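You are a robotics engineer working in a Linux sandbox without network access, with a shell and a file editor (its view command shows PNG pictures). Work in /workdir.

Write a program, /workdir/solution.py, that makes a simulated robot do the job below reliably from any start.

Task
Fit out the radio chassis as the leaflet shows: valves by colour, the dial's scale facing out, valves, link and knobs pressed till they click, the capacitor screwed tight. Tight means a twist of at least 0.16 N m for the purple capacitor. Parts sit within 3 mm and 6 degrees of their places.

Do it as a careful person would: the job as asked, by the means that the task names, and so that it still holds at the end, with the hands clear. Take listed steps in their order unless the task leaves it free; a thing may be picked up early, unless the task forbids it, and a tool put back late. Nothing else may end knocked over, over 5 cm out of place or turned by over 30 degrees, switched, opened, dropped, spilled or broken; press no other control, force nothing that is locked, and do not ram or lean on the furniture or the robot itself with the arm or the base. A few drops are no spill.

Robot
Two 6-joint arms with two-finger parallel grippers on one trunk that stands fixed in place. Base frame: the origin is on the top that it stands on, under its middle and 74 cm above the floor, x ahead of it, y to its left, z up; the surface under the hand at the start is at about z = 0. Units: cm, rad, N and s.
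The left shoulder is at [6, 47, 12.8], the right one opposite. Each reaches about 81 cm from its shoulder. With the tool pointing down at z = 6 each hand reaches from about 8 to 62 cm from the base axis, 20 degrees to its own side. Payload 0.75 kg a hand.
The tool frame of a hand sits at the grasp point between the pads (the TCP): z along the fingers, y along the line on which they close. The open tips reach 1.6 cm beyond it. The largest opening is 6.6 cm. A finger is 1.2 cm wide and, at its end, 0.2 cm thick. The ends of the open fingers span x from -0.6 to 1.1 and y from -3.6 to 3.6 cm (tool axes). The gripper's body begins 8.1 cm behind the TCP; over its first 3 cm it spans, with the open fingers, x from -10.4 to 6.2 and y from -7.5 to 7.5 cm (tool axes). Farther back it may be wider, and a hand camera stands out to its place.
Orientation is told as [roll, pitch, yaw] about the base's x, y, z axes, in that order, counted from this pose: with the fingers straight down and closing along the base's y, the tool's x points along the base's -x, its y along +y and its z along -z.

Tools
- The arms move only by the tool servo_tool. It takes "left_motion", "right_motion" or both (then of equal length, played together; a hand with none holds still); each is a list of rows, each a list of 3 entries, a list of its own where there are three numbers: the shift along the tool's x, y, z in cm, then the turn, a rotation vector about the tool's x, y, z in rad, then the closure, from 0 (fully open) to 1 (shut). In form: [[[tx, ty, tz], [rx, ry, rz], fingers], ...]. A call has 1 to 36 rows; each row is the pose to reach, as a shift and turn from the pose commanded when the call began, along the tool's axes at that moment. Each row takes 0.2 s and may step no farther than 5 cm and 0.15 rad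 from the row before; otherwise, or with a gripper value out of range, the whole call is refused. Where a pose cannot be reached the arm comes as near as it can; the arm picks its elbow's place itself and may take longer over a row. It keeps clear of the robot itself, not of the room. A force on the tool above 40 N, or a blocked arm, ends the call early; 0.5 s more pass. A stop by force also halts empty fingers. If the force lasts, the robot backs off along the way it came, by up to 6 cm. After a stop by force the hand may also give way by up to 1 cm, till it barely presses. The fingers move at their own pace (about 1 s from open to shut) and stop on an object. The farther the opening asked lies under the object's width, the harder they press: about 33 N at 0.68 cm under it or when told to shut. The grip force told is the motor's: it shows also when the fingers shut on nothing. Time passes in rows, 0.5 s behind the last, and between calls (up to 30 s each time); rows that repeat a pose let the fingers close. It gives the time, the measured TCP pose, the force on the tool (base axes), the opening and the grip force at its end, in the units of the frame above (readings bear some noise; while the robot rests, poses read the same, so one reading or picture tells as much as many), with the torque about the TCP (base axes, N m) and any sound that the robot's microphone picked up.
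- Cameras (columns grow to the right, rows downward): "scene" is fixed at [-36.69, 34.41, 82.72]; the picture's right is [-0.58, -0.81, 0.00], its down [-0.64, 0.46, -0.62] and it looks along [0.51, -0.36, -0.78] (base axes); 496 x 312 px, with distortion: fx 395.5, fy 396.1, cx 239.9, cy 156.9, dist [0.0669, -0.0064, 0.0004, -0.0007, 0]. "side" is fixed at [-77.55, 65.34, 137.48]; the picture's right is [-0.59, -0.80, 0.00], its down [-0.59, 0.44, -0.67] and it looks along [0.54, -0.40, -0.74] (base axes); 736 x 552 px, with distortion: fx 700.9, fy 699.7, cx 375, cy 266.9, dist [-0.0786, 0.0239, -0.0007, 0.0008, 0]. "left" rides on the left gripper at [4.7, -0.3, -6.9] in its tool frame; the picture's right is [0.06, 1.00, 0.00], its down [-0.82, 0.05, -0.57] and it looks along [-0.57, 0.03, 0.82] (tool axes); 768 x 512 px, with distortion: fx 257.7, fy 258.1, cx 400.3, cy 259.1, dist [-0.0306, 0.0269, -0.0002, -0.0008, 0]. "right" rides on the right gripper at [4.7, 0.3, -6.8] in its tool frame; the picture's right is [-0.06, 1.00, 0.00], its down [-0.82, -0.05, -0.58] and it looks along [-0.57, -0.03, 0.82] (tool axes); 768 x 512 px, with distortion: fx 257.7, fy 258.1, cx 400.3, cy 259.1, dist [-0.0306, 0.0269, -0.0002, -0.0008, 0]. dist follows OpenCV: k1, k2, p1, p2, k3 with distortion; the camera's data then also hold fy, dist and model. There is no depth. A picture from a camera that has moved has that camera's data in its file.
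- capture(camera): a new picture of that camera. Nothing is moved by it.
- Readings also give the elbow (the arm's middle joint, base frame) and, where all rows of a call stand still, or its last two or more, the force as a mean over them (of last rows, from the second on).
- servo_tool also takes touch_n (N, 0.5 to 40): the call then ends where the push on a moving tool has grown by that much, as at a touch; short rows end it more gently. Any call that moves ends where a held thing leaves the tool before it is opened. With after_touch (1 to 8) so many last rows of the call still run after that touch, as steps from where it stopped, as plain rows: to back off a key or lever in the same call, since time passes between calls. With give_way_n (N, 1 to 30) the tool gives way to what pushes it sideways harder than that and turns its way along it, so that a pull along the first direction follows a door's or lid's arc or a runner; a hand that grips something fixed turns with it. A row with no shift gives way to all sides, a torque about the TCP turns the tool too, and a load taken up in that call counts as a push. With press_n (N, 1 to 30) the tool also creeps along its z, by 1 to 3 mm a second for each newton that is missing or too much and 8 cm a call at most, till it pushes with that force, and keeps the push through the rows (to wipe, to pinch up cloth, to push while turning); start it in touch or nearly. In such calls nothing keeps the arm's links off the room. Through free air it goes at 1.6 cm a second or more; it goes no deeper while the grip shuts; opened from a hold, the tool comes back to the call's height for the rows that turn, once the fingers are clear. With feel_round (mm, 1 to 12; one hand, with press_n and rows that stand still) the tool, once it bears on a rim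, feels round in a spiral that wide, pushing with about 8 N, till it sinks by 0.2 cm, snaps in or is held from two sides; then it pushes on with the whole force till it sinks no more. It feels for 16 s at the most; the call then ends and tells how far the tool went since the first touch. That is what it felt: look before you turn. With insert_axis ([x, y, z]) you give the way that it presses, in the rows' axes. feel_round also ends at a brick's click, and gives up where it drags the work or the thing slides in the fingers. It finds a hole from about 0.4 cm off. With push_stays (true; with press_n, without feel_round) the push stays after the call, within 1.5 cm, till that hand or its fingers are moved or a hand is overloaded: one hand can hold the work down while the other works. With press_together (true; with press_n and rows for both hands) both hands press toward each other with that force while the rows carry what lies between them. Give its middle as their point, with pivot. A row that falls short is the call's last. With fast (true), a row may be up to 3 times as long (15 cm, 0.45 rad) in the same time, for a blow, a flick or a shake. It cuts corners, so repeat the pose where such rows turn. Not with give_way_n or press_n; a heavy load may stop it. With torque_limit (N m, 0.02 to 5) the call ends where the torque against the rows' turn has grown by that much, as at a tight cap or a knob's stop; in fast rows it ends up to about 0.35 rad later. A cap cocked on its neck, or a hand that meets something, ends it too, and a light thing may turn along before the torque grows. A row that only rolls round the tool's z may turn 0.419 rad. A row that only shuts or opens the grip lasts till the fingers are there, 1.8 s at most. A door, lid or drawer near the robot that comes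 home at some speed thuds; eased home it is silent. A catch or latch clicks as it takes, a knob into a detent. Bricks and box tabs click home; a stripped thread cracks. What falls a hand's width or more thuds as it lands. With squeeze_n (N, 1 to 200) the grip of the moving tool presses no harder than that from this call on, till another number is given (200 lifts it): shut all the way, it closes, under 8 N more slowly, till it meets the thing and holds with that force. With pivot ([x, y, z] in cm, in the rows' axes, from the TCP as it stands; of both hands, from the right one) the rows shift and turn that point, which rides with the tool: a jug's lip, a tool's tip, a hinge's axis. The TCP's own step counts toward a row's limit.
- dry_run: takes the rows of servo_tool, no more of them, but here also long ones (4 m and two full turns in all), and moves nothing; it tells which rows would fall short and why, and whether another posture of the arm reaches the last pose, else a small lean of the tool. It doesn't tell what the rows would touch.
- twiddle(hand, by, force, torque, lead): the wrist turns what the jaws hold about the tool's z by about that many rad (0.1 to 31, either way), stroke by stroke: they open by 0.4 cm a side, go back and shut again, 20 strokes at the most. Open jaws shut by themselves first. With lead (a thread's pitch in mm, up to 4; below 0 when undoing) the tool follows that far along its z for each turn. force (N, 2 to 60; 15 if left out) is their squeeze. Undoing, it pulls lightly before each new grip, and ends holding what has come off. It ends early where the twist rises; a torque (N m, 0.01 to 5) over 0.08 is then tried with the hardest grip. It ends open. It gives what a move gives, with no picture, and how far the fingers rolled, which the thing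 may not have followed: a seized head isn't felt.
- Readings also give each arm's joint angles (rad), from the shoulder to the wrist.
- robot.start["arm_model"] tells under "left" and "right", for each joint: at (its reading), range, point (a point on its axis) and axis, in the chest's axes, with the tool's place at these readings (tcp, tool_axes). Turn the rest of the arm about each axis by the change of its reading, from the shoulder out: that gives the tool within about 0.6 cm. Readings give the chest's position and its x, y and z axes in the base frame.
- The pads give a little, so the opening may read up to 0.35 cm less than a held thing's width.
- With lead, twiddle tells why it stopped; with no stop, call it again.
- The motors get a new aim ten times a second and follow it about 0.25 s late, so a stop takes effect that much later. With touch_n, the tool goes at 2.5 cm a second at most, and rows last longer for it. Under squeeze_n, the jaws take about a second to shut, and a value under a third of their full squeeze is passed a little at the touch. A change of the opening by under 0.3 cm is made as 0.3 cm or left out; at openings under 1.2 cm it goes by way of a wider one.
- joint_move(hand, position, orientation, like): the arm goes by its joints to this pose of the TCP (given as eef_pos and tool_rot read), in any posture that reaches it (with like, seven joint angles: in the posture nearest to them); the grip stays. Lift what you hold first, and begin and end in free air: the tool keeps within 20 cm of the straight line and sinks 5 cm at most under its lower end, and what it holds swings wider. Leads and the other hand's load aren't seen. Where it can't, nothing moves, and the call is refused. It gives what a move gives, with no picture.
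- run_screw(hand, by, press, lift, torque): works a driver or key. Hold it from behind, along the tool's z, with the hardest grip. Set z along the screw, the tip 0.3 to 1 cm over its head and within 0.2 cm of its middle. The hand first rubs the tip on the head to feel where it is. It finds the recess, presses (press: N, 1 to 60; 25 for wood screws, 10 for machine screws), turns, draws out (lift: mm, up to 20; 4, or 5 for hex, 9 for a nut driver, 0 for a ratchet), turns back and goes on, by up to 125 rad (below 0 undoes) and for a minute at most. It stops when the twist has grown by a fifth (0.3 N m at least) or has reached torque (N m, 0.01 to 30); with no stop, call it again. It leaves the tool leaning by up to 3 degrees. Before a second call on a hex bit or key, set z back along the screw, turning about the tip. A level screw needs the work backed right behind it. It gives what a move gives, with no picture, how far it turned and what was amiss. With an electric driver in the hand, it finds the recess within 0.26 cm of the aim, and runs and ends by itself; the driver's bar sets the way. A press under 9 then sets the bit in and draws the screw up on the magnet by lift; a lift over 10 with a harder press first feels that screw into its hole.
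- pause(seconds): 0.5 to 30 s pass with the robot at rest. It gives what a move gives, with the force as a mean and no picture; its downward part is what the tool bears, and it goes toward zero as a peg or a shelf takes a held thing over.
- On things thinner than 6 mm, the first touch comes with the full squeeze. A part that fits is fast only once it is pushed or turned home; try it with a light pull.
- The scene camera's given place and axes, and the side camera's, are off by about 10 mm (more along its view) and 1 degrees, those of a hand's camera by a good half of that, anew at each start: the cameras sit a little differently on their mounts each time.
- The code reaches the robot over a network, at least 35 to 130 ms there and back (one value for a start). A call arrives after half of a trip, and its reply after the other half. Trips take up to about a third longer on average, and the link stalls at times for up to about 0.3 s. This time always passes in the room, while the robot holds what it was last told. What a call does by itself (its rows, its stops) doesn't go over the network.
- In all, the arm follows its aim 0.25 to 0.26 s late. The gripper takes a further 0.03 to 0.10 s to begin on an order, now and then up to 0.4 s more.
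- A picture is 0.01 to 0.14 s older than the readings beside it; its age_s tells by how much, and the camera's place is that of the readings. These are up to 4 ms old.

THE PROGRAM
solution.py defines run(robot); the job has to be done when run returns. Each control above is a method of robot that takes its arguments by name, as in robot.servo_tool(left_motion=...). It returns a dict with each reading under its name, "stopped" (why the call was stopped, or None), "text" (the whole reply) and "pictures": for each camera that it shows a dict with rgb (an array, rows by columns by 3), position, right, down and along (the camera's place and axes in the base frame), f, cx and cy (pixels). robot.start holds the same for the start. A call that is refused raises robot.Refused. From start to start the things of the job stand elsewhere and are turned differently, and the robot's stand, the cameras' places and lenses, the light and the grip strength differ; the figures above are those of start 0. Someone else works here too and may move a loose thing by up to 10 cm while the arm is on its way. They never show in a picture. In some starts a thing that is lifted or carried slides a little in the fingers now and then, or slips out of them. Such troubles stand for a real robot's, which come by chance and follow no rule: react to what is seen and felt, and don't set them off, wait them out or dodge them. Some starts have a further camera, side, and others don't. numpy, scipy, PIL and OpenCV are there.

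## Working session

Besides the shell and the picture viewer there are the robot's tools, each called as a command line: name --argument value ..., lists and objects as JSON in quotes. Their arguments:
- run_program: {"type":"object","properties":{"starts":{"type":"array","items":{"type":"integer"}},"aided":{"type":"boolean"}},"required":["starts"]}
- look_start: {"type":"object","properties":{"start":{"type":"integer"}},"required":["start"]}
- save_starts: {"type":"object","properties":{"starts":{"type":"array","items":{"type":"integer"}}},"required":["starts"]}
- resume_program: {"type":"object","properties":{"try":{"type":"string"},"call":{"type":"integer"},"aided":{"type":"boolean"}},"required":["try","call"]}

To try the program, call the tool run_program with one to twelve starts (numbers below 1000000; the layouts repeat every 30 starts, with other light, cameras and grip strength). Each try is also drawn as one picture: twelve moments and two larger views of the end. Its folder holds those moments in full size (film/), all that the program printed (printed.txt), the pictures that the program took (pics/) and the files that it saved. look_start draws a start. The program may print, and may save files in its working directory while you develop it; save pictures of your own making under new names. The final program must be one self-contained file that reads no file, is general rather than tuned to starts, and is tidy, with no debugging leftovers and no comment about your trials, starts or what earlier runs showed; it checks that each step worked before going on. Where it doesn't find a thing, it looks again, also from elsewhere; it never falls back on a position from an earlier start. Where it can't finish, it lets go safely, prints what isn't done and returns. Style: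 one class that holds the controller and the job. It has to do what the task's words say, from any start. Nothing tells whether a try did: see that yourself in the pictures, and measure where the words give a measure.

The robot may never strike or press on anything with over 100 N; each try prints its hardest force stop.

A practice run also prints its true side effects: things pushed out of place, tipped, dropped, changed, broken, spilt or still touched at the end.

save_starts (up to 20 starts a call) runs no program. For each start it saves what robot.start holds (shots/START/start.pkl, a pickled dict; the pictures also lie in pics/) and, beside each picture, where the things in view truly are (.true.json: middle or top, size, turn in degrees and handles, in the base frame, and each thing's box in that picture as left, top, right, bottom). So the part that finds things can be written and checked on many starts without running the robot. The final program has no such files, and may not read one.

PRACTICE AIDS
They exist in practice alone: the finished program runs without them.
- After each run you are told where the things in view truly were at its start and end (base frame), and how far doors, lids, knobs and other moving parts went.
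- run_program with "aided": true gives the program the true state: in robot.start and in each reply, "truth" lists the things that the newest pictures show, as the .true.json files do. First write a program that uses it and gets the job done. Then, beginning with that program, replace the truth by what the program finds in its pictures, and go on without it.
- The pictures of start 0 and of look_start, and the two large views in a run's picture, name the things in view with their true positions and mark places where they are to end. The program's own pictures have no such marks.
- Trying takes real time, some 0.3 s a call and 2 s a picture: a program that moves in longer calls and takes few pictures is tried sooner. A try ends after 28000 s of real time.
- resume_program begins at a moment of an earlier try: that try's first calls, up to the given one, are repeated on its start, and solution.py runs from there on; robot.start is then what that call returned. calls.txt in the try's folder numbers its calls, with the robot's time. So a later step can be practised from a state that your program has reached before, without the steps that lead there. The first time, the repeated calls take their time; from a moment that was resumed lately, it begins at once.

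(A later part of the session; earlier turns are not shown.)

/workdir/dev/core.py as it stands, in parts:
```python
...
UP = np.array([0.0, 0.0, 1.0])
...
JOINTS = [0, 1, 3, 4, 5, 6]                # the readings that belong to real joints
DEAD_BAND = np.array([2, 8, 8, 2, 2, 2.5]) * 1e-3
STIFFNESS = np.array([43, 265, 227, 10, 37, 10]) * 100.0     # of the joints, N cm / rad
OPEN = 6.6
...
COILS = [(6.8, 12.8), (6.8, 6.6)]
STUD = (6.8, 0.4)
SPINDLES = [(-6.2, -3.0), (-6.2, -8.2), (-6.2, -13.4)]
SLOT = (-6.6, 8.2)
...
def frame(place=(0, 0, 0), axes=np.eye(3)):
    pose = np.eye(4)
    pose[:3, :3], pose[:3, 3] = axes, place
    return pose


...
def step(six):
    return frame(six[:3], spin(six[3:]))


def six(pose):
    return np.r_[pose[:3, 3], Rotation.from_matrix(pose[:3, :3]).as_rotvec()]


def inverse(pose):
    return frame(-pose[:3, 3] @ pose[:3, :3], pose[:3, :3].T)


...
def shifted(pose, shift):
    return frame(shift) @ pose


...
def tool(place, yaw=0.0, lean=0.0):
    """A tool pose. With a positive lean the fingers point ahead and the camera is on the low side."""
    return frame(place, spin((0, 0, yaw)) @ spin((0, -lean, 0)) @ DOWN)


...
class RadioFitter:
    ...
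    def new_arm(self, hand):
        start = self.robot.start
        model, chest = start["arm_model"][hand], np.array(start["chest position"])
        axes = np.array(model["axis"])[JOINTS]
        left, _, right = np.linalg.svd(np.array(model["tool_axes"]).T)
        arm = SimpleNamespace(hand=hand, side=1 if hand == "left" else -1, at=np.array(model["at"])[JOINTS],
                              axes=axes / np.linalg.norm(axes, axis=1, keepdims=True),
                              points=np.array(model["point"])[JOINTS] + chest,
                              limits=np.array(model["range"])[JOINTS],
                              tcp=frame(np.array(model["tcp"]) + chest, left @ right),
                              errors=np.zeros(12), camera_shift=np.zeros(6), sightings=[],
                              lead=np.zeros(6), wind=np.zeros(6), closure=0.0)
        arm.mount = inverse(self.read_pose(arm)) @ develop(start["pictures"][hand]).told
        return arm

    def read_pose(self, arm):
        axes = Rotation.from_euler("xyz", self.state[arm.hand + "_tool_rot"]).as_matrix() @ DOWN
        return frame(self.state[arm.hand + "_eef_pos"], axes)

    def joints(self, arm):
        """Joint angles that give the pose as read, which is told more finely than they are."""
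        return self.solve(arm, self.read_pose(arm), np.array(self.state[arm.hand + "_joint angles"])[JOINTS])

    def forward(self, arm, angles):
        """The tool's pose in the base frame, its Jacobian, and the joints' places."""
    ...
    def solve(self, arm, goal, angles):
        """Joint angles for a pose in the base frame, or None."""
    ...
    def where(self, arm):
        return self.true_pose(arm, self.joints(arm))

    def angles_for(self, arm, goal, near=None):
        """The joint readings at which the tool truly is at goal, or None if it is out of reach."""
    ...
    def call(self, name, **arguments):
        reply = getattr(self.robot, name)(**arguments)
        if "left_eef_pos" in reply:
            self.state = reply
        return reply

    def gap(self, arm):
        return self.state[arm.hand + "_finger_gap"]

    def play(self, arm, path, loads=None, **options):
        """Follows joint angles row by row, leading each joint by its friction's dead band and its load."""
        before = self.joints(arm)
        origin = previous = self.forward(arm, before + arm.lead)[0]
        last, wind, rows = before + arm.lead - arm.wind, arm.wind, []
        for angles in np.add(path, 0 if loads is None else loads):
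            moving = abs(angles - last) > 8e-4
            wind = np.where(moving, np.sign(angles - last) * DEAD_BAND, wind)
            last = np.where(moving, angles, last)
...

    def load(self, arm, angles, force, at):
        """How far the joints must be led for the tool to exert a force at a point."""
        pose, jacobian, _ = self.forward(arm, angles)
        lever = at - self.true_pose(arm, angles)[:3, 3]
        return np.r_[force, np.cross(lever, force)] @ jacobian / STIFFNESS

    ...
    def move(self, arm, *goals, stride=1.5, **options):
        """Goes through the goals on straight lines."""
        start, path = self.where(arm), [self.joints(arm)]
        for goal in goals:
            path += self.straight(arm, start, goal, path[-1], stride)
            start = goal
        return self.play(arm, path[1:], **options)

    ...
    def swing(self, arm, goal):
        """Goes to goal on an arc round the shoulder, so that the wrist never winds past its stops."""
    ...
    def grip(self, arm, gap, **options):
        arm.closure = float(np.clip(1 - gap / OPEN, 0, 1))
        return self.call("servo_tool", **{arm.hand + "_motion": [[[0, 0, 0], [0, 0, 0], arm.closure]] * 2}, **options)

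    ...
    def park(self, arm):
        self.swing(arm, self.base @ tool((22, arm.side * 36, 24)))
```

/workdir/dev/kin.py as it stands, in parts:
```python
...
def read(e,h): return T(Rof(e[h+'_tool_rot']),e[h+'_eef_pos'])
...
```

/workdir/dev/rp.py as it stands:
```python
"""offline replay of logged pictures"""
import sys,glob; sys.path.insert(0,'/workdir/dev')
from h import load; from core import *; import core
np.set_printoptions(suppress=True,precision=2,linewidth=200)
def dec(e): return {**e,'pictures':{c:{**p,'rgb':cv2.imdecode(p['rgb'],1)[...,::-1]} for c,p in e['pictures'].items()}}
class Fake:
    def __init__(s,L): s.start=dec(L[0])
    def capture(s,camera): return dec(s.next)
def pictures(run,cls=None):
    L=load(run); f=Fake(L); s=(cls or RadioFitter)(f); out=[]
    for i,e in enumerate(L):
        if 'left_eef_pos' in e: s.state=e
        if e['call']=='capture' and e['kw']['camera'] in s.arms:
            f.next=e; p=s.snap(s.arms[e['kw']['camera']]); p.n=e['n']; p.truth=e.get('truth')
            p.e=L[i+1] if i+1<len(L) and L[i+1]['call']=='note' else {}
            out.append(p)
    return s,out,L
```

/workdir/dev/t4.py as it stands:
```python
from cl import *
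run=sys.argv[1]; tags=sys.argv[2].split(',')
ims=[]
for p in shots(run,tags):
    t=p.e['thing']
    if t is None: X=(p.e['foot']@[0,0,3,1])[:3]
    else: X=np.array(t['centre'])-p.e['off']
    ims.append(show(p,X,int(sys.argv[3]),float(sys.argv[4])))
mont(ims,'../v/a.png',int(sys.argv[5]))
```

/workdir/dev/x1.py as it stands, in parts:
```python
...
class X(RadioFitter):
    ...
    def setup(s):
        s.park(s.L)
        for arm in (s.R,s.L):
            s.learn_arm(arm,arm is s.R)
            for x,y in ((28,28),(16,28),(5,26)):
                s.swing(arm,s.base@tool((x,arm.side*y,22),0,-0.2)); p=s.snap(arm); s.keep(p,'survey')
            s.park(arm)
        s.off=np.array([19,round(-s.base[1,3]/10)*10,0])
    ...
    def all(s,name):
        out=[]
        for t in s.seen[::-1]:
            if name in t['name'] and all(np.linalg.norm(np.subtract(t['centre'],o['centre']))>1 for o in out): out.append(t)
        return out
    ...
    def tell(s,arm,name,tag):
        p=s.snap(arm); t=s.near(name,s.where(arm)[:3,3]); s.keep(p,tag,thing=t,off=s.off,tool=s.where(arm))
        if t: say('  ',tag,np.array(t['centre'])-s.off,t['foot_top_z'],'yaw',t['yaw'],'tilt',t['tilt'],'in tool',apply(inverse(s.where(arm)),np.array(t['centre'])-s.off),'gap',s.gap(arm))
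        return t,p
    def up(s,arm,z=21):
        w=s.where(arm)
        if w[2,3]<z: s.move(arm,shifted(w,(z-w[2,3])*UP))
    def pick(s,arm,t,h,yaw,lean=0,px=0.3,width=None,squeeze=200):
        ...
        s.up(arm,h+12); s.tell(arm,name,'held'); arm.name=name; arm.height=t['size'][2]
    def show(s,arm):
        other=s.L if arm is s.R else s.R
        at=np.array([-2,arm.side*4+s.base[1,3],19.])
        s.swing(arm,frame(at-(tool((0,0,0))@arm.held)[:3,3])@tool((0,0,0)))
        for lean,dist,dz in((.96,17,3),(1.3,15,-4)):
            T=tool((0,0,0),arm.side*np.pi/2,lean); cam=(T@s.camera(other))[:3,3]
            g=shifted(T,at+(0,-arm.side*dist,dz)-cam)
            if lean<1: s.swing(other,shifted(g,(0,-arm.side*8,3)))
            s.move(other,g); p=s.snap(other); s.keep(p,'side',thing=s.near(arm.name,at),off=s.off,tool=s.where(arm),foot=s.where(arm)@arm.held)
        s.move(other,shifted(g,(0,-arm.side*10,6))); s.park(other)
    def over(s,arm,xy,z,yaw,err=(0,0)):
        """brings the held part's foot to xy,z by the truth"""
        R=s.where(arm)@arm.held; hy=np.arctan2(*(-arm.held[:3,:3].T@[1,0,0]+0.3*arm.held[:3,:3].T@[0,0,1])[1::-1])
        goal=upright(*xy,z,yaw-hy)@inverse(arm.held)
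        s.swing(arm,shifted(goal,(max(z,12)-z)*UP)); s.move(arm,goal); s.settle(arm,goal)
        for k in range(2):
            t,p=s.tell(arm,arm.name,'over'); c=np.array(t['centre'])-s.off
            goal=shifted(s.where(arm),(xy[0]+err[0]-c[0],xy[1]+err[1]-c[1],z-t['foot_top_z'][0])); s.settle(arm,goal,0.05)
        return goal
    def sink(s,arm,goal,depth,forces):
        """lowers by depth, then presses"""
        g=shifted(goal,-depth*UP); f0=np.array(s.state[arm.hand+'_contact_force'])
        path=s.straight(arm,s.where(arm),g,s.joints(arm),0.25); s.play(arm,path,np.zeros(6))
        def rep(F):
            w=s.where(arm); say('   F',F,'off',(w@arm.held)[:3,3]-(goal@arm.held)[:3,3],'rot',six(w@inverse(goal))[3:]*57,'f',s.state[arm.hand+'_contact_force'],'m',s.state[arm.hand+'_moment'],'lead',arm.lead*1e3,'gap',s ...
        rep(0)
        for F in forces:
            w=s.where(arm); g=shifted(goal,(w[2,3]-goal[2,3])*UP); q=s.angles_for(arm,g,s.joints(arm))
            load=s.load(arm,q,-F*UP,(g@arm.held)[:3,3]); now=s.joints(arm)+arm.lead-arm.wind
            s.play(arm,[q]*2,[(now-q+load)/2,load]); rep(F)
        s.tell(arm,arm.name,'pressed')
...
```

View /workdir/v/a.png

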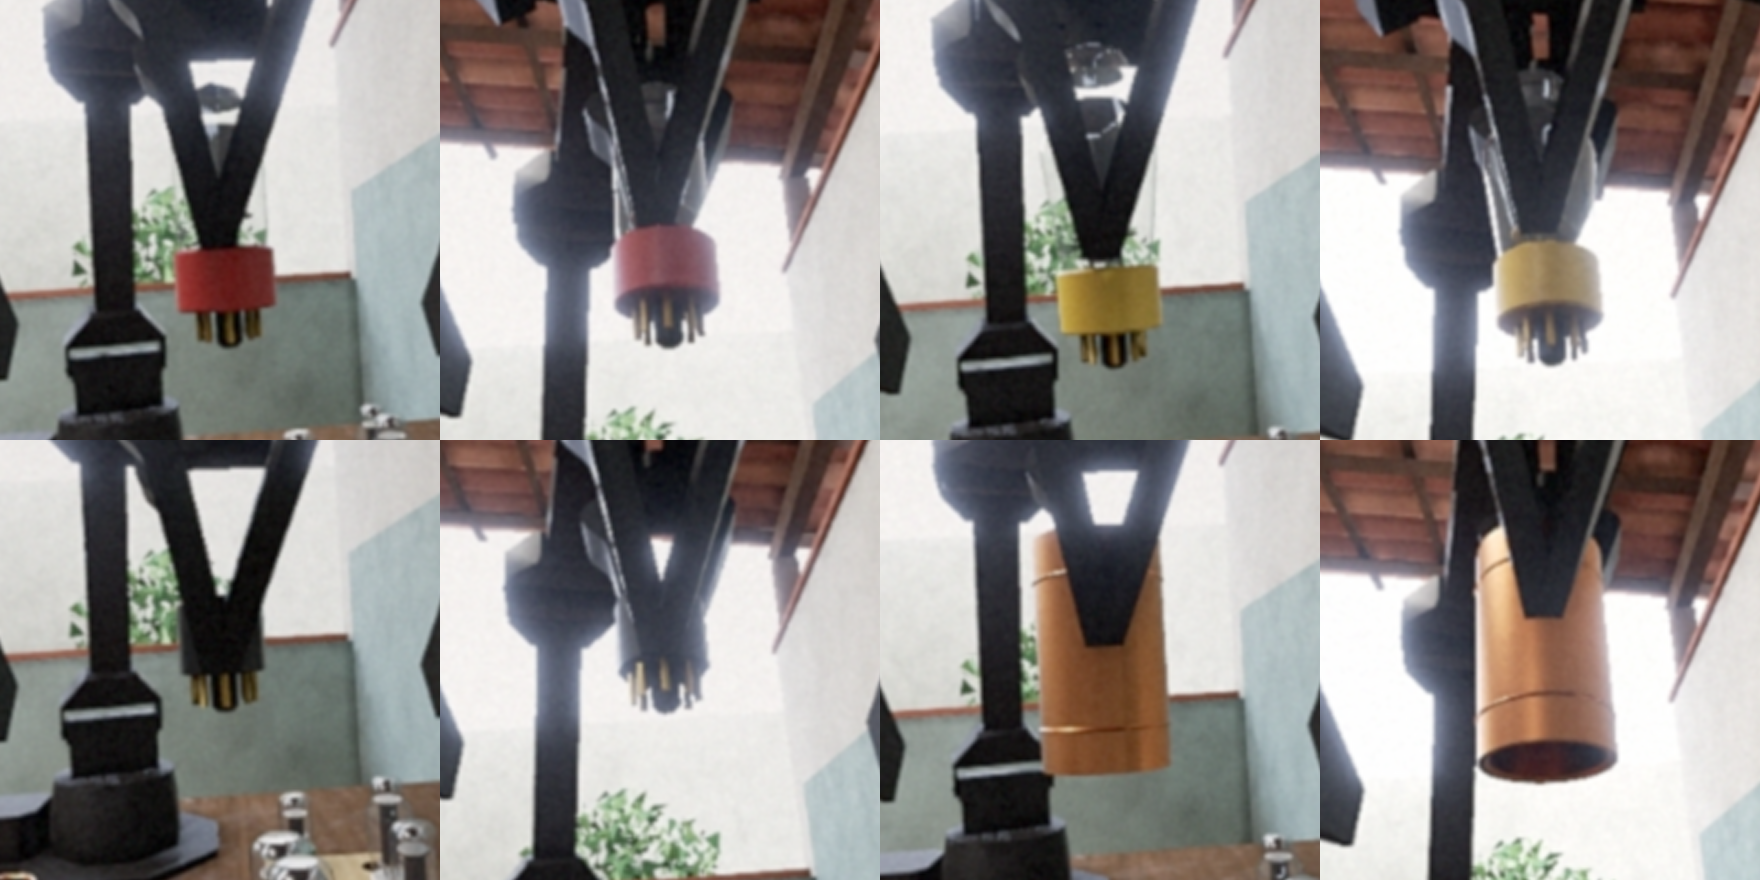

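```bash
cd /workdir/dev; cat > t5.py <<'E'
from rp import *
import sys
def data(run):
    L=load(run); s=RadioFitter(Fake(L)); out={'left':[],'right':[]}
    for e in L:
        if 'left_eef_pos' not in e: continue
        prev=s.state; 
        for h,arm in s.arms.items():
            if h+'_motion' not in e['kw']: continue
            s.state=prev; q0=s.joints(arm); T0=s.read_pose(arm); s.state=e; q=s.joints(arm)
            T,J,pts=s.forward(arm,q)
            w=np.r_[e[h+'_contact_force'],np.array(e[h+'_moment'])*100]
            tau=-w@J/100
            rows=e['kw'][h+'_motion']; qa=q0
            qs=[]
            for r in rows: qa=s.solve(arm,T0@step(np.r_[r[0],r[1]]),qa); qs.append(qa) if qa is not None else None; qa=qs[-1] if qs else q0
            qs=np.array([q0]+qs); lastdir=qs[-1]-qs[max(0,len(qs)-3)]
            lever=(np.cross(pts[5]-pts,-UP)*J[3:].T).sum(1)
            out[h].append(dict(n=e['n'],q=q,dq=q-q0,dcmd=qs[-1]-q0,tau=tau,lastdir=lastdir,lever=lever,rows=len(rows)))
        s.state=e
    return out
if __name__=='__main__':
  for run in ['008_start0','007_start3','007_start5','007_start21','007_start23','007_start25']:
    o=data('../runs/'+run)
    for h in o:
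        d=o[h]
        if not d: continue
        tau=np.array([x['tau'] for x in d]); ld=np.array([x['lastdir'] for x in d]); lev=np.array([x['lever'] for x in d]); dq=np.array([x['dq'] for x in d]); dc=np.array([x['dcmd'] for x in d])
        small=np.abs(dc).max(1)<0.15; small[0]=False
        K=[]
        for j in range(6):
            a=(dc-dq)[small,j]; b=np.diff(tau,axis=0,prepend=tau[:1])[small,j]; K.append(a@b/(a@a))
        txt=''
        for j in range(6):
            m=(abs(ld[:,j])>0.01)&(abs(dq[:,j])>0.02)
            sg=np.sign(ld[m,j]); y=tau[m,j]/STIFFNESS[j]*1e5
            A=np.c_[sg,sg*abs(lev[m,j])/30,np.ones(m.sum()),lev[m,j]/30] if j in(1,2) else np.c_[sg,np.ones(m.sum())]
            c=np.linalg.lstsq(A,y,rcond=None)[0]; txt+=f' | {np.round(c,1)} s{np.std(y-A@c):.1f}'
        print(run,h[0],np.round(K),txt)
E
python t5.py
```

```text
008_start0 l [ 33. 222. 218.  26.  30.   1.]  | [1.3 1.1] s2.7 | [ 2.1 -0.7  4.  -4.3] s2.0 | [-10.3  15.7  -4.    4.5] s2.0 | [7.2 5.6] s10.2 | [-1.2  0.8] s15.4 | [-0.5  0.2] s1.9
008_start0 r [nan nan nan nan nan nan]  | [-0.5  1.1] s6.4 | [ 4.7 -2.9  3.6 -2.8] s1.5 | [ 8.9 -3.7  6.  -5.9] s1.6 | [ 3.8 -4.9] s12.9 | [3.  1.9] s14.7 | [-0.8  0.1] s3.2
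007_start3 l [30. 31. 91. -3. 19. -2.]  | [2.4 0.2] s3.8 | [ 1.1 -1.2  2.1 -3.2] s1.0 | [ -0.5   5.3 -12.7  13.3] s1.5 | [10.3  4.2] s10.3 | [1.9 2.3] s12.3 | [0.3 0.1] s1.8
007_start3 r [nan nan nan nan nan nan]  | [2.2 1.2] s4.2 | [ 1.6 -0.3  3.2 -2.8] s1.9 | [-41.7  48.1  26.6 -26.5] s1.7 | [2.3 0.5] s11.2 | [-1.7  6.6] s13.2 | [0.4 0.7] s2.2
007_start5 l [-12.  39.  83.  10.  17.   1.]  | [1.1 1.7] s3.2 | [ 1.  -0.4  3.4 -4.5] s1.3 | [ 5.1 -0.7 -0.7  0.4] s1.9 | [ 5.2 12.8] s8.9 | [1.6 3.5] s11.2 | [ 0.1 -0.4] s2.4
007_start5 r [nan nan nan nan nan nan]  | [1.5 0.1] s4.1 | [ 0.9 -0.1  1.3 -1.7] s1.2 | [-26.   30.8  17.7 -18. ] s1.5 | [ 0.8 -0.3] s9.2 | [2.7 4.2] s11.9 | [0.6 0.3] s2.3
007_start21 l [ -9.  41.  77. -19.  27.   3.]  | [-0.  -0.4] s3.5 | [ 2.  -2.2  1.  -1.6] s1.1 | [ -4.1   8.5  18.1 -18.9] s1.7 | [10.5 -0.3] s10.9 | [3.6 4.6] s12.1 | [ 0.5 -0. ] s1.9
007_start21 r [nan nan nan nan nan nan]  | [-1.2 -0.8] s4.5 | [-0.7  1.7  1.1 -1.2] s1.6 | [-21.7  27.2  18.6 -19. ] s1.9 | [3. 3.] s10.4 | [1.4 2.7] s14.9 | [ 0.9 -0.9] s1.7
007_start23 l [ 2. 34. 75. -2. 49. -1.]  | [ 0.8 -0.9] s3.7 | [-0.2  0.7  0.9 -1.5] s1.0 | [ 25.4 -22.1 -30.5  31.6] s1.6 | [-2.8  6.1] s7.5 | [5.5 2.4] s12.4 | [ 1.3 -0.5] s2.5
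007_start23 r [nan nan nan nan nan nan]  | [-0.2  0.4] s4.9 | [ 0.7  0.4  1.2 -1.2] s1.9 | [-10.6  15.8   0.4  -0. ] s1.8 | [2.4 4.2] s6.1 | [-0.6  7.3] s12.6 | [ 0.6 -0.6] s2.1
007_start25 l [ 4. 51. 96.  8. 24.  0.]  | [1.3 0.7] s3.0 | [ 0.7 -0.3  0.4 -0.8] s1.4 | [ 4.9 -0.4 -0.   0.1] s1.8 | [8.6 3.6] s11.8 | [1.4 5.2] s12.7 | [ 0.8 -0.9] s2.2
007_start25 r [nan nan nan nan nan nan]  | [2.3 0.7] s4.0 | [-1.   2.2  1.2 -2. ] s1.2 | [-0.8  4.4  1.  -0.9] s1.7 | [5.7 4.1] s14.2 | [3. 3.] s10.5 | [0.1 0.3] s1.9/workdir/dev/t5.py:32: RuntimeWarning: invalid value encountered in scalar divide
  a=(dc-dq)[small,j]; b=np.diff(tau,axis=0,prepend=tau[:1])[small,j]; K.append(a@b/(a@a))
```

```bash
cd /workdir/dev; cat > t6.py <<'E'
from rp import *
from scipy.optimize import least_squares
def data(run,h):
    L=load(run); s=RadioFitter(Fake(L)); arm=s.arms[h]; T0=s.read_pose(arm); C=np.eye(4); out=[]; qp=s.joints(arm)
    for e in L:
        if 'left_eef_pos' not in e or h+'_motion' not in e['kw']: continue
        s.state=e; q=s.joints(arm); T,J,pts=s.forward(arm,q); rows=e['kw'][h+'_motion']
        Cs=[C]+[C@step(np.r_[r[0],r[1]]) for r in rows]; C=Cs[-1]
        back=Cs[max(0,len(Cs)-3)]; qb=s.solve(arm,T@inverse(C)@back,q)
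        lever=(np.cross(pts[5]-pts,-UP)*J[3:].T).sum(1)
        out.append(dict(n=e['n'],q=q,T=T,Ji=np.linalg.inv(J),C=C,dir=q-qb,dq=q-qp,lever=abs(lever),f=e[h+'_contact_force'],rows=len(rows))); qp=q
    return T0,out
def leads(T0,d,v):
    o=[]
    for x in d:
        Tc=T0@step(v)@x['C']; o.append(x['Ji']@np.r_[Tc[:3,3]-x['T'][:3,3],six(Tc@inverse(x['T']))[3:]])
    return np.array(o)*1e3
import matplotlib_stub if False else None
E
sed -i '$d' t6.py; cat >> t6.py <<'E'
if __name__=='__main__':
  for run in ['008_start0','007_start3','007_start5','007_start21','007_start23','007_start25']:
    for h in('left','right'):
        T0,d=data('../runs/'+run,h)
        dr=np.array([x['dir'] for x in d]); dq=np.array([x['dq'] for x in d]); lev=np.array([x['lever'] for x in d]); fz=np.array([x['f'][2] for x in d])
        def parts(v):
            ld=leads(T0,d,v); res=[];cs=[]
            for j in range(6):
                m=(abs(dr[:,j])>0.01)&(abs(dq[:,j])>0.03)&(fz<6); sg=np.sign(dr[m,j]); one=np.ones(m.sum())
                A=np.c_[sg,sg*(lev[m,j]-30)/10,one,(lev[m,j]-30)/10] if j==1 else np.c_[sg,one]
                c=np.linalg.lstsq(A,ld[m,j],rcond=None)[0]; res.append(ld[m,j]-A@c); cs.append(c)
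            return res,cs
        f=least_squares(lambda v:np.concatenate(parts(v)[0]+[v*[1,1,1,20,20,20]]),np.zeros(6),x_scale=[1,1,1,.02,.02,.02],loss='soft_l1')
        res,cs=parts(f.x); print(run,h[0],f.x*[1,1,1,1e3,1e3,1e3],' | '.join(f'{np.round(c,1)} s{r.std():.1f}' for c,r in zip(cs,res)))
E
python t6.py
```

```text
008_start0 l [ -0.06  -0.06  -0.33   3.86 -13.28  -0.3 ] [ 2.3 -1.3] s2.4 | [10.   2.6 -3.6 -5.5] s1.8 | [ 8.7 -5.8] s2.7 | [3.9 0.5] s1.4 | [ 5.2 -3.6] s3.0 | [ 2.8 -1. ] s3.3
008_start0 r [  1.47   0.65  -1.16 -24.96  -7.73 -29.49] [ 2.8 31. ] s2.1 | [  9.8   2.9 -12.4  -5. ] s1.8 | [ 9.3 -9.9] s2.0 | [6.  7.7] s5.0 | [ 6.6 -0.2] s3.8 | [5.2 0.7] s3.9
007_start3 l [  0.3   -0.76  -0.42   5.01 -10.74  30.91] [ 5.3 31.5] s2.6 | [ 10.2   3.1 -10.6  -4.7] s2.3 | [  9.4 -10.6] s1.7 | [4.7 0.6] s2.4 | [4.  2.5] s2.7 | [ 5.2 -1.1] s3.2
007_start3 r [ -1.3   -0.87  -0.95 -20.2  -10.39  28.37] [  1.7 -29.5] s1.9 | [10.7  3.2 -9.5 -6. ] s1.8 | [ 8.5 -6.2] s2.9 | [ 3.1 -0.8] s1.7 | [ 3.3 -0.9] s2.7 | [3.5 0.3] s3.0
007_start5 l [ -0.05  -0.38  -0.13   1.77 -11.96  14.78] [ 3.2 13. ] s2.9 | [10.6  3.8 -9.1 -6.7] s1.8 | [ 9.2 -3. ] s2.4 | [ 3.7 -0.1] s1.3 | [ 5. -8.] s2.0 | [ 3. -2.] s3.2
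007_start5 r [ -0.05  -0.54  -0.55  -1.61 -17.56  16.13] [  3.1 -15.6] s2.6 | [  9.1   3.  -11.3  -6. ] s2.1 | [ 7.5 -8.2] s2.0 | [5.6 0.5] s1.2 | [4.8 1.1] s2.6 | [3.4 0.5] s3.5
007_start21 l [ -0.14   0.19  -0.2   -0.25  -7.12 -11.83] [  3.9 -11.1] s3.2 | [ 9.   3.  -4.1 -3.3] s3.4 | [ 9.3 -7.7] s3.8 | [ 4.3 -0.6] s1.8 | [3.3 2.8] s4.0 | [4.6 1.2] s3.3
007_start21 r [  0.21   1.15  -0.63  17.96 -11.23 -47.98] [ 4.9 48.2] s4.7 | [  9.5   0.7 -16.6  -5.8] s5.9 | [ 2.8 15.3] s27.8 | [ 5.5 -2.8] s4.1 | [ 3.6 -1.6] s31.5 | [ 4.4 -0.7] s4.6
007_start23 l [ -0.4    0.88  -0.29  10.33 -10.17 -36.31] [  3.5 -36.2] s2.8 | [  9.1   1.9 -12.6  -5.2] s2.1 | [ 8.6 -5.3] s1.7 | [4.4 1.4] s1.6 | [ 5.  -1.8] s2.0 | [ 4.2 -0.9] s3.1
007_start23 r [ -0.05  -0.1   -0.5   -2.38 -13.26   6.26] [ 2.5 -5.8] s2.5 | [ 8.6  2.8 -9.6 -5.1] s2.3 | [  9.3 -11.5] s3.0 | [5.2 2.6] s1.8 | [4.4 2.9] s3.2 | [3.6 0.3] s3.4
007_start25 l [ -0.66   0.94  -0.1    7.79  -9.59 -40.14] [  1.8 -44.7] s2.2 | [ 9.9  2.1 -6.8 -7.2] s2.1 | [ 8.5 -2.9] s2.2 | [4.3 1.9] s1.4 | [ 5.6 -8.7] s2.3 | [ 3.1 -3.7] s2.2
007_start25 r [  0.2    1.85  -0.2   26.83  -5.35 -68.18] [ 2.5 68.4] s3.0 | [ 8.9  0.7 -8.8 -5.6] s5.0 | [ 0.7 24.8] s30.4 | [ 3.8 -3.5] s5.2 | [ 2.6 -9.6] s34.1 | [1.2 1.3] s3.7
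```

```bash
cd /workdir; python - <<'E'
s=open('dev/core.py').read()
s=s.replace("DEAD_BAND = np.array([2, 8, 8, 2, 2, 2.5]) * 1e-3\n","")
old=s[s.index("    def play(self"):s.index("    def load(")]
new='''    def slack(self, arm, angles):
        """How far a joint's command must lead it to overcome friction, and to bear the arm's weight."""
        points = self.forward(arm, angles)[2]
        out = np.linalg.norm((points[5] - points[1])[:2]) - 30
        return (np.array([2.5, 9.3 + 0.28 * out, 8.7, 3.5, 3.5, 3.0]) * 1e-3,
                np.array([0, -9 - 0.55 * out, -7, 0, -1.5, 0]) * 1e-3)

    def command(self, arm, aims, **options):
        """Sends the joints' aims, row by row, as poses of the tool."""
        before = self.joints(arm)
        origin = previous = self.forward(arm, before + arm.lead + self.slack(arm, before)[1])[0]
        rows = []
        for aim in aims:
            pose = self.forward(arm, aim + self.slack(arm, aim)[1])[0]
            way = six(inverse(previous) @ pose)
            parts = int(max(np.linalg.norm(way[:3]) / 4.3, np.linalg.norm(way[3:]) / 0.145)) + 1
            rows += [previous @ step(way * (k + 1) / parts) for k in range(parts)]
            previous = pose
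        while rows:
            count = next((k for k, pose in enumerate(rows[:36])
                          if np.linalg.norm(six(inverse(origin) @ pose)[3:]) > 2.8), 36)
            batch, rows = rows[:count], rows[count:]
            motion = [[way[:3].tolist(), way[3:].tolist(), arm.closure]
                      for way in (six(inverse(origin) @ pose) for pose in batch)]
            reply = self.call("servo_tool", **{arm.hand + "_motion": motion}, **options)
            origin = batch[-1]
            if reply["stopped"]:
                arm.lead = np.zeros(6)
                return reply
        arm.lead = aims[-1] - self.joints(arm)
        return reply

    def play(self, arm, path, free=True, **options):
        """Follows joint angles, leading each joint that has to move by its friction."""
        last = self.joints(arm)
        sense, aims = np.clip(arm.lead / self.slack(arm, last)[0], -1, 1), []
        for angles in path:
            moving = abs(angles - last) > 8e-4
            sense, last = np.where(moving, np.sign(angles - last), sense), np.where(moving, angles, last)
            band = self.slack(arm, last)[0]
            aims.append(last + sense * band)
        reply = self.command(arm, aims, **options)
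        if free:
            arm.lead = np.clip(arm.lead, -band, band)
        return reply

    def push(self, arm, pose, force, at):
        """Presses down on a point with the tool at pose, by winding up the soft joints."""
        angles = self.angles_for(arm, pose, self.joints(arm))
        load = self.load(arm, angles, -force * UP, at)
        aim = angles + load + np.clip(load / 0.003, -1, 1) * self.slack(arm, angles)[0]
        return self.command(arm, [(self.joints(arm) + arm.lead + aim) / 2, aim])

    def rest(self, arm):
        """Takes the load off the joints without moving the tool."""
        angles = self.joints(arm)
        return self.command(arm, [angles + arm.lead / 2, angles + 0.4 * np.clip(arm.lead, -0.01, 0.01)])

'''
s=s.replace(old,new).replace("lead=np.zeros(6), wind=np.zeros(6),","lead=np.zeros(6),")
open('dev/core.py','w').write(s)
s=open('dev/x1.py').read()
old=s[s.index("    def sink("):]
new='''    def rep(s,arm,goal,F):
        w=s.where(arm); say('   F',F,'foot',(w@arm.held)[:3,3],'rot',six(w@inverse(goal))[3:]*57,'f',s.state[arm.hand+'_contact_force'],'m',s.state[arm.hand+'_moment'],'lead',(arm.lead*1e3).round(),'gap',s.gap(arm))
    def sink(s,arm,goal,depth,forces):
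        """lowers by depth, then presses"""
        g=shifted(goal,-depth*UP); s.rep(arm,goal,'start')
        s.move(arm,g,stride=0.25,free=False); s.rep(arm,goal,0)
        for F in forces:
            w=s.where(arm); g=shifted(goal,(w[2,3]-goal[2,3])*UP); s.push(arm,g,F,(g@arm.held)[:3,3]); s.rep(arm,goal,F)
        s.tell(arm,arm.name,'pressed')
    def release(s,arm,z=18):
        s.rest(arm); s.grip(arm,s.gap(arm)+1.6); s.tell(arm,arm.name,'released')
        w=s.where(arm); s.move(arm,shifted(w,5*UP),stride=1); t,_=s.tell(arm,arm.name,'left'); s.up(arm,z); return t
'''
s=s.replace(old,new)
s=s.replace("s.swing(arm,shifted(goal,(max(z,12)-z)*UP));","s.swing(arm,shifted(goal,(max(z,fly)-z)*UP));").replace("def over(s,arm,xy,z,yaw,err=(0,0)):","def over(s,arm,xy,z,yaw,err=(0,0),fly=12):")
s=s.replace("def show(s,arm):","def show(s,arm,yaw=0):").replace("s.swing(arm,frame(at-(tool((0,0,0))@arm.held)[:3,3])@tool((0,0,0)))","s.swing(arm,frame(at-(tool((0,0,0),yaw)@arm.held)[:3,3])@tool((0,0,0),yaw))")
open('dev/x1.py','w').write(s)
E
cat > solution.py <<'E'
import sys; sys.path.insert(0,'/workdir/dev')
from x1 import *
def wrap(a,p): return (a+p/2)%p-p/2
def run(robot):
    s=X(robot); s.setup(); R,L=s.R,s.L; rad=np.radians
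    for i,t in enumerate(s.all('coil can')):
        s.pick(R,t,5,wrap(rad(t['yaw']),np.pi/2)); 
        if i==0: s.show(R)
        g=s.over(R,(-3.3,-3.1),5,0); s.sink(R,g,0.7,[4]); t=s.release(R); s.park(R)
        s.pick(L,t,5,-np.pi/2)
        g=s.over(L,COILS[i],9.6,-np.pi/2,err=(0.15*i,0)); s.sink(L,g,5.3,[4,8]); s.release(L); s.park(L)
    t=s.all('capacitor')[0]; s.pick(R,t,5.0,0,px=0); s.show(R)
    g=s.over(R,STUD,6.2,0); s.sink(R,g,1.2,[4,8]); s.rest(R)
    say(s.state["right joints allow a turn about the tool's z of"])
    for k in range(8):
        w=s.where(R); g=g@step([0,0,0,0,0,0.3]); g=shifted(g,(w[2,3]-g[2,3])*UP); s.push(R,g,5,(g@R.held)[:3,3]); s.rep(R,g,'turn'); s.tell(R,'capacitor','turn')
    s.rest(R)
    for k in range(2):
        rep=s.call('twiddle',hand='right',by=12,force=30,torque=0.22,lead=2); say(rep['text'][:700]); s.tell(R,'capacitor','twiddled')
    R.lead*=0; s.grip(R,5); s.up(R,18)
    t=s.all('dial plate')[0]; s.pick(R,t,4.9,rad(t['yaw']+180),width=1.5); s.show(R,np.pi/2)
    g=s.over(R,SLOT,8,np.pi/2); s.sink(R,g,3.0,[4,8]); s.release(R)
    for i,t in enumerate(s.all('knob')):
        s.pick(R,t,2.0,0)
        if i==0: s.show(R)
        g=s.over(R,SPINDLES[i],6.8,0,err=(0.1*i,0)); s.sink(R,g,1.2,[4,8,12,16,20,25]); s.release(R)
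E
```

```text
(no output)
```

run_program --starts '[0]' --aided true

```text
start 0: the program crashed; ended at 276 s after 218 calls; force stops 0; side effects: chassis capacitor is still touched; picture: runs/009_start0/film.png
truly, at the start (base frame, cm): copper valve shield middle [3.0, 23.7, 3.3], turned -117.0 degrees; square coil can middle [31.8, -20.0, 2.9], turned -96.0 degrees; square coil can middle [24.5, -24.5, 2.9], turned -68.0 degrees; tuning dial plate middle [16.6, -32.8, 3.4], turned -101.0 degrees; red radio valve middle [22.4, 27.7, 4.8], turned -94.0 degrees; yellow radio valve middle [29.0, 33.4, 5.4], turned -94.0 degrees; green radio valve middle [22.9, 33.8, 4.5], turned -94.0 degrees; blue radio valve middle [28.2, 21.1, 5.2], turned -94.0 degrees; white radio valve middle [28.6, 27.2, 5.8], turned -94.0 degrees; voltage link middle [22.0, 21.5, 2.5], turned -94.0 degrees; purple capacitor middle [34.2, -30.1, 3.0], turned -115.0 degrees; radio knob middle [8.7, -22.3, 1.0], turned -96.0 degrees; radio knob middle [16.9, -20.2, 1.0], turned -98.0 degrees; radio knob middle [5.0, -30.0, 1.0], turned -110.0 degrees; radio chassis middle [19.0, 0.0, 4.6], turned -90.0 degrees; radio leaflet middle [49.4, 0.7, 13.3], turned -77.0 degrees
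truly, at the end (base frame, cm): copper valve shield middle [3.0, 23.7, 3.3], turned -117.0 degrees; square coil can middle [25.8, 6.6, 7.1], turned -90.0 degrees; square coil can middle [25.8, 13.0, 7.1], turned -90.0 degrees; tuning dial plate middle [16.6, -32.8, 3.4], turned -101.0 degrees; red radio valve middle [22.4, 27.7, 4.8], turned -94.0 degrees; yellow radio valve middle [29.0, 33.4, 5.4], turned -94.0 degrees; green radio valve middle [22.9, 33.8, 4.5], turned -94.0 degrees; blue radio valve middle [28.2, 21.1, 5.2], turned -94.0 degrees; white radio valve middle [28.6, 27.2, 5.8], turned -94.0 degrees; voltage link middle [22.0, 21.5, 2.5], turned -94.0 degrees; purple capacitor middle [25.8, 0.4, 7.8], turned 142.0 degrees; radio knob middle [8.7, -22.3, 1.0], turned -96.0 degrees; radio knob middle [16.9, -20.2, 1.0], turned -98.0 degrees; radio knob middle [5.0, -30.0, 1.0], turned -110.0 degrees; radio chassis middle [19.0, 0.0, 4.6], turned -90.0 degrees; radio leaflet middle [49.4, 0.7, 13.3], turned -77.0 degrees
Traceback (most recent call last):
  File "solution.py", line 16, in run
    w=s.where(R); g=g@step([0,0,0,0,0,0.3]); g=shifted(g,(w[2,3]-g[2,3])*UP); s.push(R,g,5,(g@R.held)[:3,3]); s.rep(R,g,'turn'); s.tell(R,'capacitor','turn')
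                                                                              ~~~~~~^^^^^^^^^^^^^^^^^^^^^^^^
  File "/workdir/dev/core.py", line 337, in push
    load = self.load(arm, angles, -force * UP, at)
  File "/workdir/dev/core.py", line 348, in load
    pose, jacobian, _ = self.forward(arm, angles)
                        ~~~~~~~~~~~~^^^^^^^^^^^^^
  File "/workdir/dev/core.py", line 231, in forward
    for axis, point, angle in zip(arm.axes, arm.points, angles - arm.at):
                                                        ~~~~~~~^~~~~~~~
TypeError: unsupported operand type(s) for -: 'NoneType' and 'float'
```

```bash
cd /workdir; cut -c1-200 runs/009_start0/say.txt | sed 's/  */ /g' | grep -v -e around -e gripped -e force -e ' close'; cd dev;  python t4.py ../runs/009_start0 side 100 2.2 4
```

```text
PICK square coil can right [ 5.5 -24.5 0. ] 0.38397243543875237 0
 grip 2.96 33.2 [ 0.01 -0.03 0.05 0. 0.11 0.11]
 held [ 5.7 -24.3 15.1] [12.2, 18.0] yaw -68.0 tilt 0 in tool [0.08 0.06 1.96] gap 2.96
 over [-3.3 -3.1 8. ] [5.1, 10.9] yaw -90.0 tilt 0 in tool [ 0.12 -0.07 1.84] gap 2.96
 over [-3.3 -3. 8. ] [5.1, 10.9] yaw -90.0 tilt 0 in tool [0.12 0.03 1.84] gap 2.96
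 F start foot [-3.46 -3.14 4.85] rot [-0.17 0.11 0.05] f [1.4, 7.4, -0.5] m [-0.13, 0.01, -0.01] lead [ -2. -13. 9. 1. -4. -1.] gap 2.96
 F 0 foot [-3.43 -3.09 4.18] rot [0.11 0.09 0.06] f [-0.6, 1.3, 1.6] m [-0.15, 0.08, -0.02] lead [-1. 13. 8. -6. -1. 5.] gap 2.96
 F 4 foot [-3.43 -3.12 4.13] rot [0.11 0.09 0.05] f [-0.6, -1.9, 7.9] m [0.25, -0.21, 0.03] lead [ 1. 21. 11. 1. 3. 3.] gap 2.96
 pressed [-3.3 -3.2 7.1] [4.2, 10.0] yaw -90.0 tilt 0 in tool [ 0.12 -0.07 1.87] gap 2.96
 released [-3.3 -3.2 7.1] [4.2, 10.0] yaw -90.0 tilt 0 in tool [ 0.12 -0.05 1.84] gap 4.6
 left [-3.3 -3.2 7.1] [4.2, 10.0] yaw -90.0 tilt 0 in tool [ 0.03 -0.11 6.88] gap 4.6
PICK square coil can left [-3.3 -3.2 4.2] -1.5707963267948966 0
 grip 2.96 32.7 [-0.05 0.08 0.1 -0.14 0.39 -0.1 ]
 held [-3.4 -3.1 15.2] [12.3, 18.1] yaw -91.0 tilt 1 in tool [0.41 0.03 2. ] gap 2.96
 over [ 6.9 12.7 12.5] [9.6, 15.4] yaw -90.0 tilt 0 in tool [0.34 0.01 2.15] gap 2.96
 over [ 6.8 12.9 12.4] [9.5, 15.3] yaw -90.0 tilt 0 in tool [0.43 0.01 2.18] gap 2.96
 F start foot [ 6.72 12.78 9.71] rot [-0.12 0.02 0.17] f [-3.3, 4.1, -2.1] m [-0.09, -0.07, 0.0] lead [ 2. 12. -9. -1. 4. 1.] gap 2.96
 F 0 foot [ 6.77 12.53 5.15] rot [-0.3 -0.46 -0.16] f [0.4, -0.1, 17.4] m [0.27, 0.23, 0.07] lead [ -2. 21. 21. 2. -16. -6.] gap 2.96
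 F 4 foot [ 6.74 12.55 5.14] rot [-0.28 -0.32 -0.73] f [1.4, -0.7, 6.8] m [-0.1, -0.29, -0.07] lead [-4. 18. 13. 6. 5. 8.] gap 2.96
 F 8 foot [ 6.72 12.55 5.13] rot [-0.38 -0.2 -0.67] f [-0.2, -0.7, 13.5] m [0.03, -0.32, -0.08] lead [-2. 25. 17. 7. 3. 9.] gap 2.96
 pressed [ 6.7 12.6 7.9] [5.0, 10.9] yaw -91.0 tilt 3 in tool [ 0.41 -0.07 2.16] gap 2.96
 released [ 6.8 13. 7.1] [4.2, 10.0] yaw -90.0 tilt 0 in tool [0.77 0.11 2.87] gap 4.6
 left [ 6.8 13. 7.1] [4.2, 10.0] yaw -90.0 tilt 0 in tool [0.93 0.06 7.96] gap 4.6
PICK square coil can right [ 12.8 -20. 0. ] -0.10471975511965992 0
 grip 2.96 32.6 [-0. 0.01 0.07 -0.11 -0. 0.01]
 held [ 12.7 -20. 15.2] [12.3, 18.1] yaw -97.0 tilt 0 in tool [0.26 0.02 1.91] gap 2.96
 over [-3.2 -3.1 7.9] [5.0, 10.8] yaw -90.0 tilt 0 in tool [ 0.19 -0.01 1.9 ] gap 2.96
 over [-3.3 -3.1 8. ] [5.1, 11.0] yaw -90.0 tilt 0 in tool [ 0.22 -0.06 1.89] gap 2.96
 F start foot [-3.38 -2.99 5.05] rot [0. 0. 0.] f [-1.4, -0.6, -2.7] m [0.12, -0.07, 0.06] lead [ -2. -11. -8. 2. 4. 3.] gap 2.96
 F 0 foot [-3.27 -3.07 4.23] rot [-0.25 -0.01 -0.56] f [1.7, 1.0, 1.1] m [-0.13, 0.06, -0.01] lead [ 0. 12. 11. 3. -8. -5.] gap 2.96
 F 4 foot [-3.29 -3.12 4.11] rot [-0.23 0.03 -0.17] f [1.7, 2.9, 8.6] m [0.09, 0.08, -0.01] lead [ 2. 19. 11. 4. -2. -1.] gap 2.96
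 pressed [-3.2 -3.2 7.1] [4.2, 10.0] yaw -90.0 tilt 0 in tool [ 0.22 -0.04 1.85] gap 2.96
 released [-3.2 -3.2 7.1] [4.2, 10.0] yaw -90.0 tilt 0 in tool [0.21 0.01 1.81] gap 4.6
 left [-3.2 -3.2 7.1] [4.2, 10.0] yaw -90.0 tilt 0 in tool [0.13 0.06 6.88] gap 4.6
PICK square coil can left [-3.2 -3.2 4.2] -1.5707963267948966 0
 grip 2.96 32.8 [0.01 0.04 0.1 0.1 0.12 0.11]
 held [-3. -3.4 15.3] [12.4, 18.2] yaw -90.0 tilt 1 in tool [0.2 0.03 1.87] gap 2.96
 over [ 6.8 6.5 12.3] [9.4, 15.2] yaw -90.0 tilt 0 in tool [0.14 0.01 2.01] gap 2.96
 over [ 7. 6.7 12.4] [9.5, 15.3] yaw -90.0 tilt 0 in tool [0.21 0.02 2.03] gap 2.96
 F start foot [6.82 6.69 9.79] rot [ 0.06 0.11 -0.12] f [2.0, -4.8, -1.3] m [-0.14, -0.03, 0.03] lead [ -2. -12. 9. -4. -0. 3.] gap 2.96
 F 0 foot [6.84 6.68 4.41] rot [0.08 0.09 0.04] f [-0.1, -0.7, 2.0] m [0.06, 0.13, -0.01] lead [-2. 14. 8. -4. -5. 2.] gap 2.96
 F 4 foot [6.84 6.71 4.3 ] rot [ 0.18 -0.02 0.26] f [0.9, -1.3, 9.1] m [0.0, -0.05, 0.02] lead [-1. 20. 10. 6. -2. -6.] gap 2.96
 F 8 foot [6.85 6.7 4.31] rot [ 0.07 -0.01 0.26] f [0.0, 0.9, 17.7] m [0.07, 0.02, -0.02] lead [-1. 29. 15. 8. -6. -5.] gap 2.96
 pressed [6.8 6.6 7.1] [4.2, 10.0] yaw -90.0 tilt 0 in tool [ 0.14 -0.09 2.04] gap 2.96
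 released [6.8 6.6 7.1] [4.2, 10.0] yaw -89.0 tilt 0 in tool [ 0.16 -0.07 2.03] gap 4.6
 left [6.8 6.6 7.1] [4.2, 10.0] yaw -89.0 tilt 0 in tool [0.23 0.02 7.1 ] gap 4.6
PICK purple capacitor right [ 15.2 -30.1 0. ] 0 0
 grip 3.08 33.4 [-0.02 0.04 0.06 -0.11 -0. -0.05]
 held [ 15.2 -29.9 15.2] [12.2, 18.3] yaw -116.0 tilt 1 in tool [-0.06 0.07 1.87] gap 3.08
 over [6.8 0.4 9.3] [6.3, 12.3] yaw -116.0 tilt 0 in tool [ 0.09 -0.01 1.88] gap 3.08
 over [6.8 0.5 9.3] [6.3, 12.3] yaw -116.0 tilt 0 in tool [0.09 0.09 1.88] gap 3.08
 F start foot [6.9 0.38 6.47] rot [ 0.18 -0.06 0. ] f [-3.6, -7.6, -2.4] m [0.11, -0.08, 0.01] lead [-1. 15. -4. 3. 0. 3.] gap 3.08
 F 0 foot [6.77 0.41 5.07] rot [ 0.39 0.22 -0.1 ] f [0.5, 1.3, 2.0] m [-0.1, 0.0, 0.02] lead [ 4. 19. 4. -3. 3. 4.] gap 3.08
 F 4 foot [6.74 0.41 4.66] rot [ 0.11 0.32 -0.06] f [2.0, 6.1, 7.3] m [-0.1, -0.02, 0.04] lead [ 1. 19. 6. -0. 10. 1.] gap 3.08
 F 8 foot [6.75 0.41 4.66] rot [ 0.16 0.32 -0.06] f [0.9, 1.4, 13.6] m [-0.17, -0.05, 0.03] lead [ 1. 30. 20. 2. -1. 1.] gap 3.08
 pressed [6.8 0.4 7.8] [4.8, 10.8] yaw -116.0 tilt 0 in tool [0.03 0.04 1.71] gap 3.08
[1.92, -4.189]
 F turn foot [6.75 0.46 4.65] rot [0.25 0.39 0.46] f [0.4, 1.2, 9.8] m [0.1, -0.16, 0.03] lead [ 2. 24. 16. -1. 0. 11.] gap 3.08
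 turn [6.8 0.4 7.8] [4.8, 10.8] yaw -133.0 tilt 0 in tool [0.03 0.01 1.7 ] gap 3.08
 F turn foot [6.76 0.49 4.63] rot [0.37 0.43 0.75] f [1.5, 0.5, 8.3] m [0.03, -0.19, 0.04] lead [ 2. 25. 14. -3. 3. 17.] gap 3.08
 turn [6.8 0.4 7.8] [4.8, 10.8] yaw -150.0 tilt 0 in tool [ 0.03 -0.01 1.68] gap 3.08
 F turn foot [6.8 0.51 4.62] rot [0.32 0.39 0.41] f [0.6, 1.7, 8.3] m [0.09, -0.22, 0.01] lead [ 2. 24. 16. -2. 2. 11.] gap 3.08
 turn [6.8 0.4 7.8] [4.8, 10.8] yaw -167.0 tilt 0 in tool [ 0.03 -0.04 1.67] gap 3.08
 F turn foot [6.83 0.53 4.61] rot [0.4 0.39 0.7 ] f [0.7, 1.4, 8.7] m [0.03, -0.2, 0.06] lead [ 3. 25. 16. -2. 3. 16.] gap 3.08
 turn [6.8 0.4 7.8] [4.8, 10.8] yaw 176.0 tilt 0 in tool [ 0.01 -0.06 1.66] gap 3.08
 F turn foot [6.87 0.52 4.59] rot [0.38 0.39 0.65] f [0.4, 1.1, 10.0] m [-0.04, -0.18, 0.04] lead [ 3. 24. 16. -2. 3. 16.] gap 3.08
 turn [6.8 0.4 7.8] [4.8, 10.8] yaw 159.0 tilt 0 in tool [ 0. -0.08 1.64] gap 3.08
 F turn foot [6.91 0.51 4.58] rot [0.37 0.35 0.7 ] f [1.4, 2.7, 9.4] m [-0.08, -0.3, 0.06] lead [ 3. 24. 16. -1. 3. 17.] gap 3.08
 turn [6.8 0.4 7.8] [4.8, 10.8] yaw 142.0 tilt 0 in tool [-0.02 -0.1 1.63] gap 3.08
```

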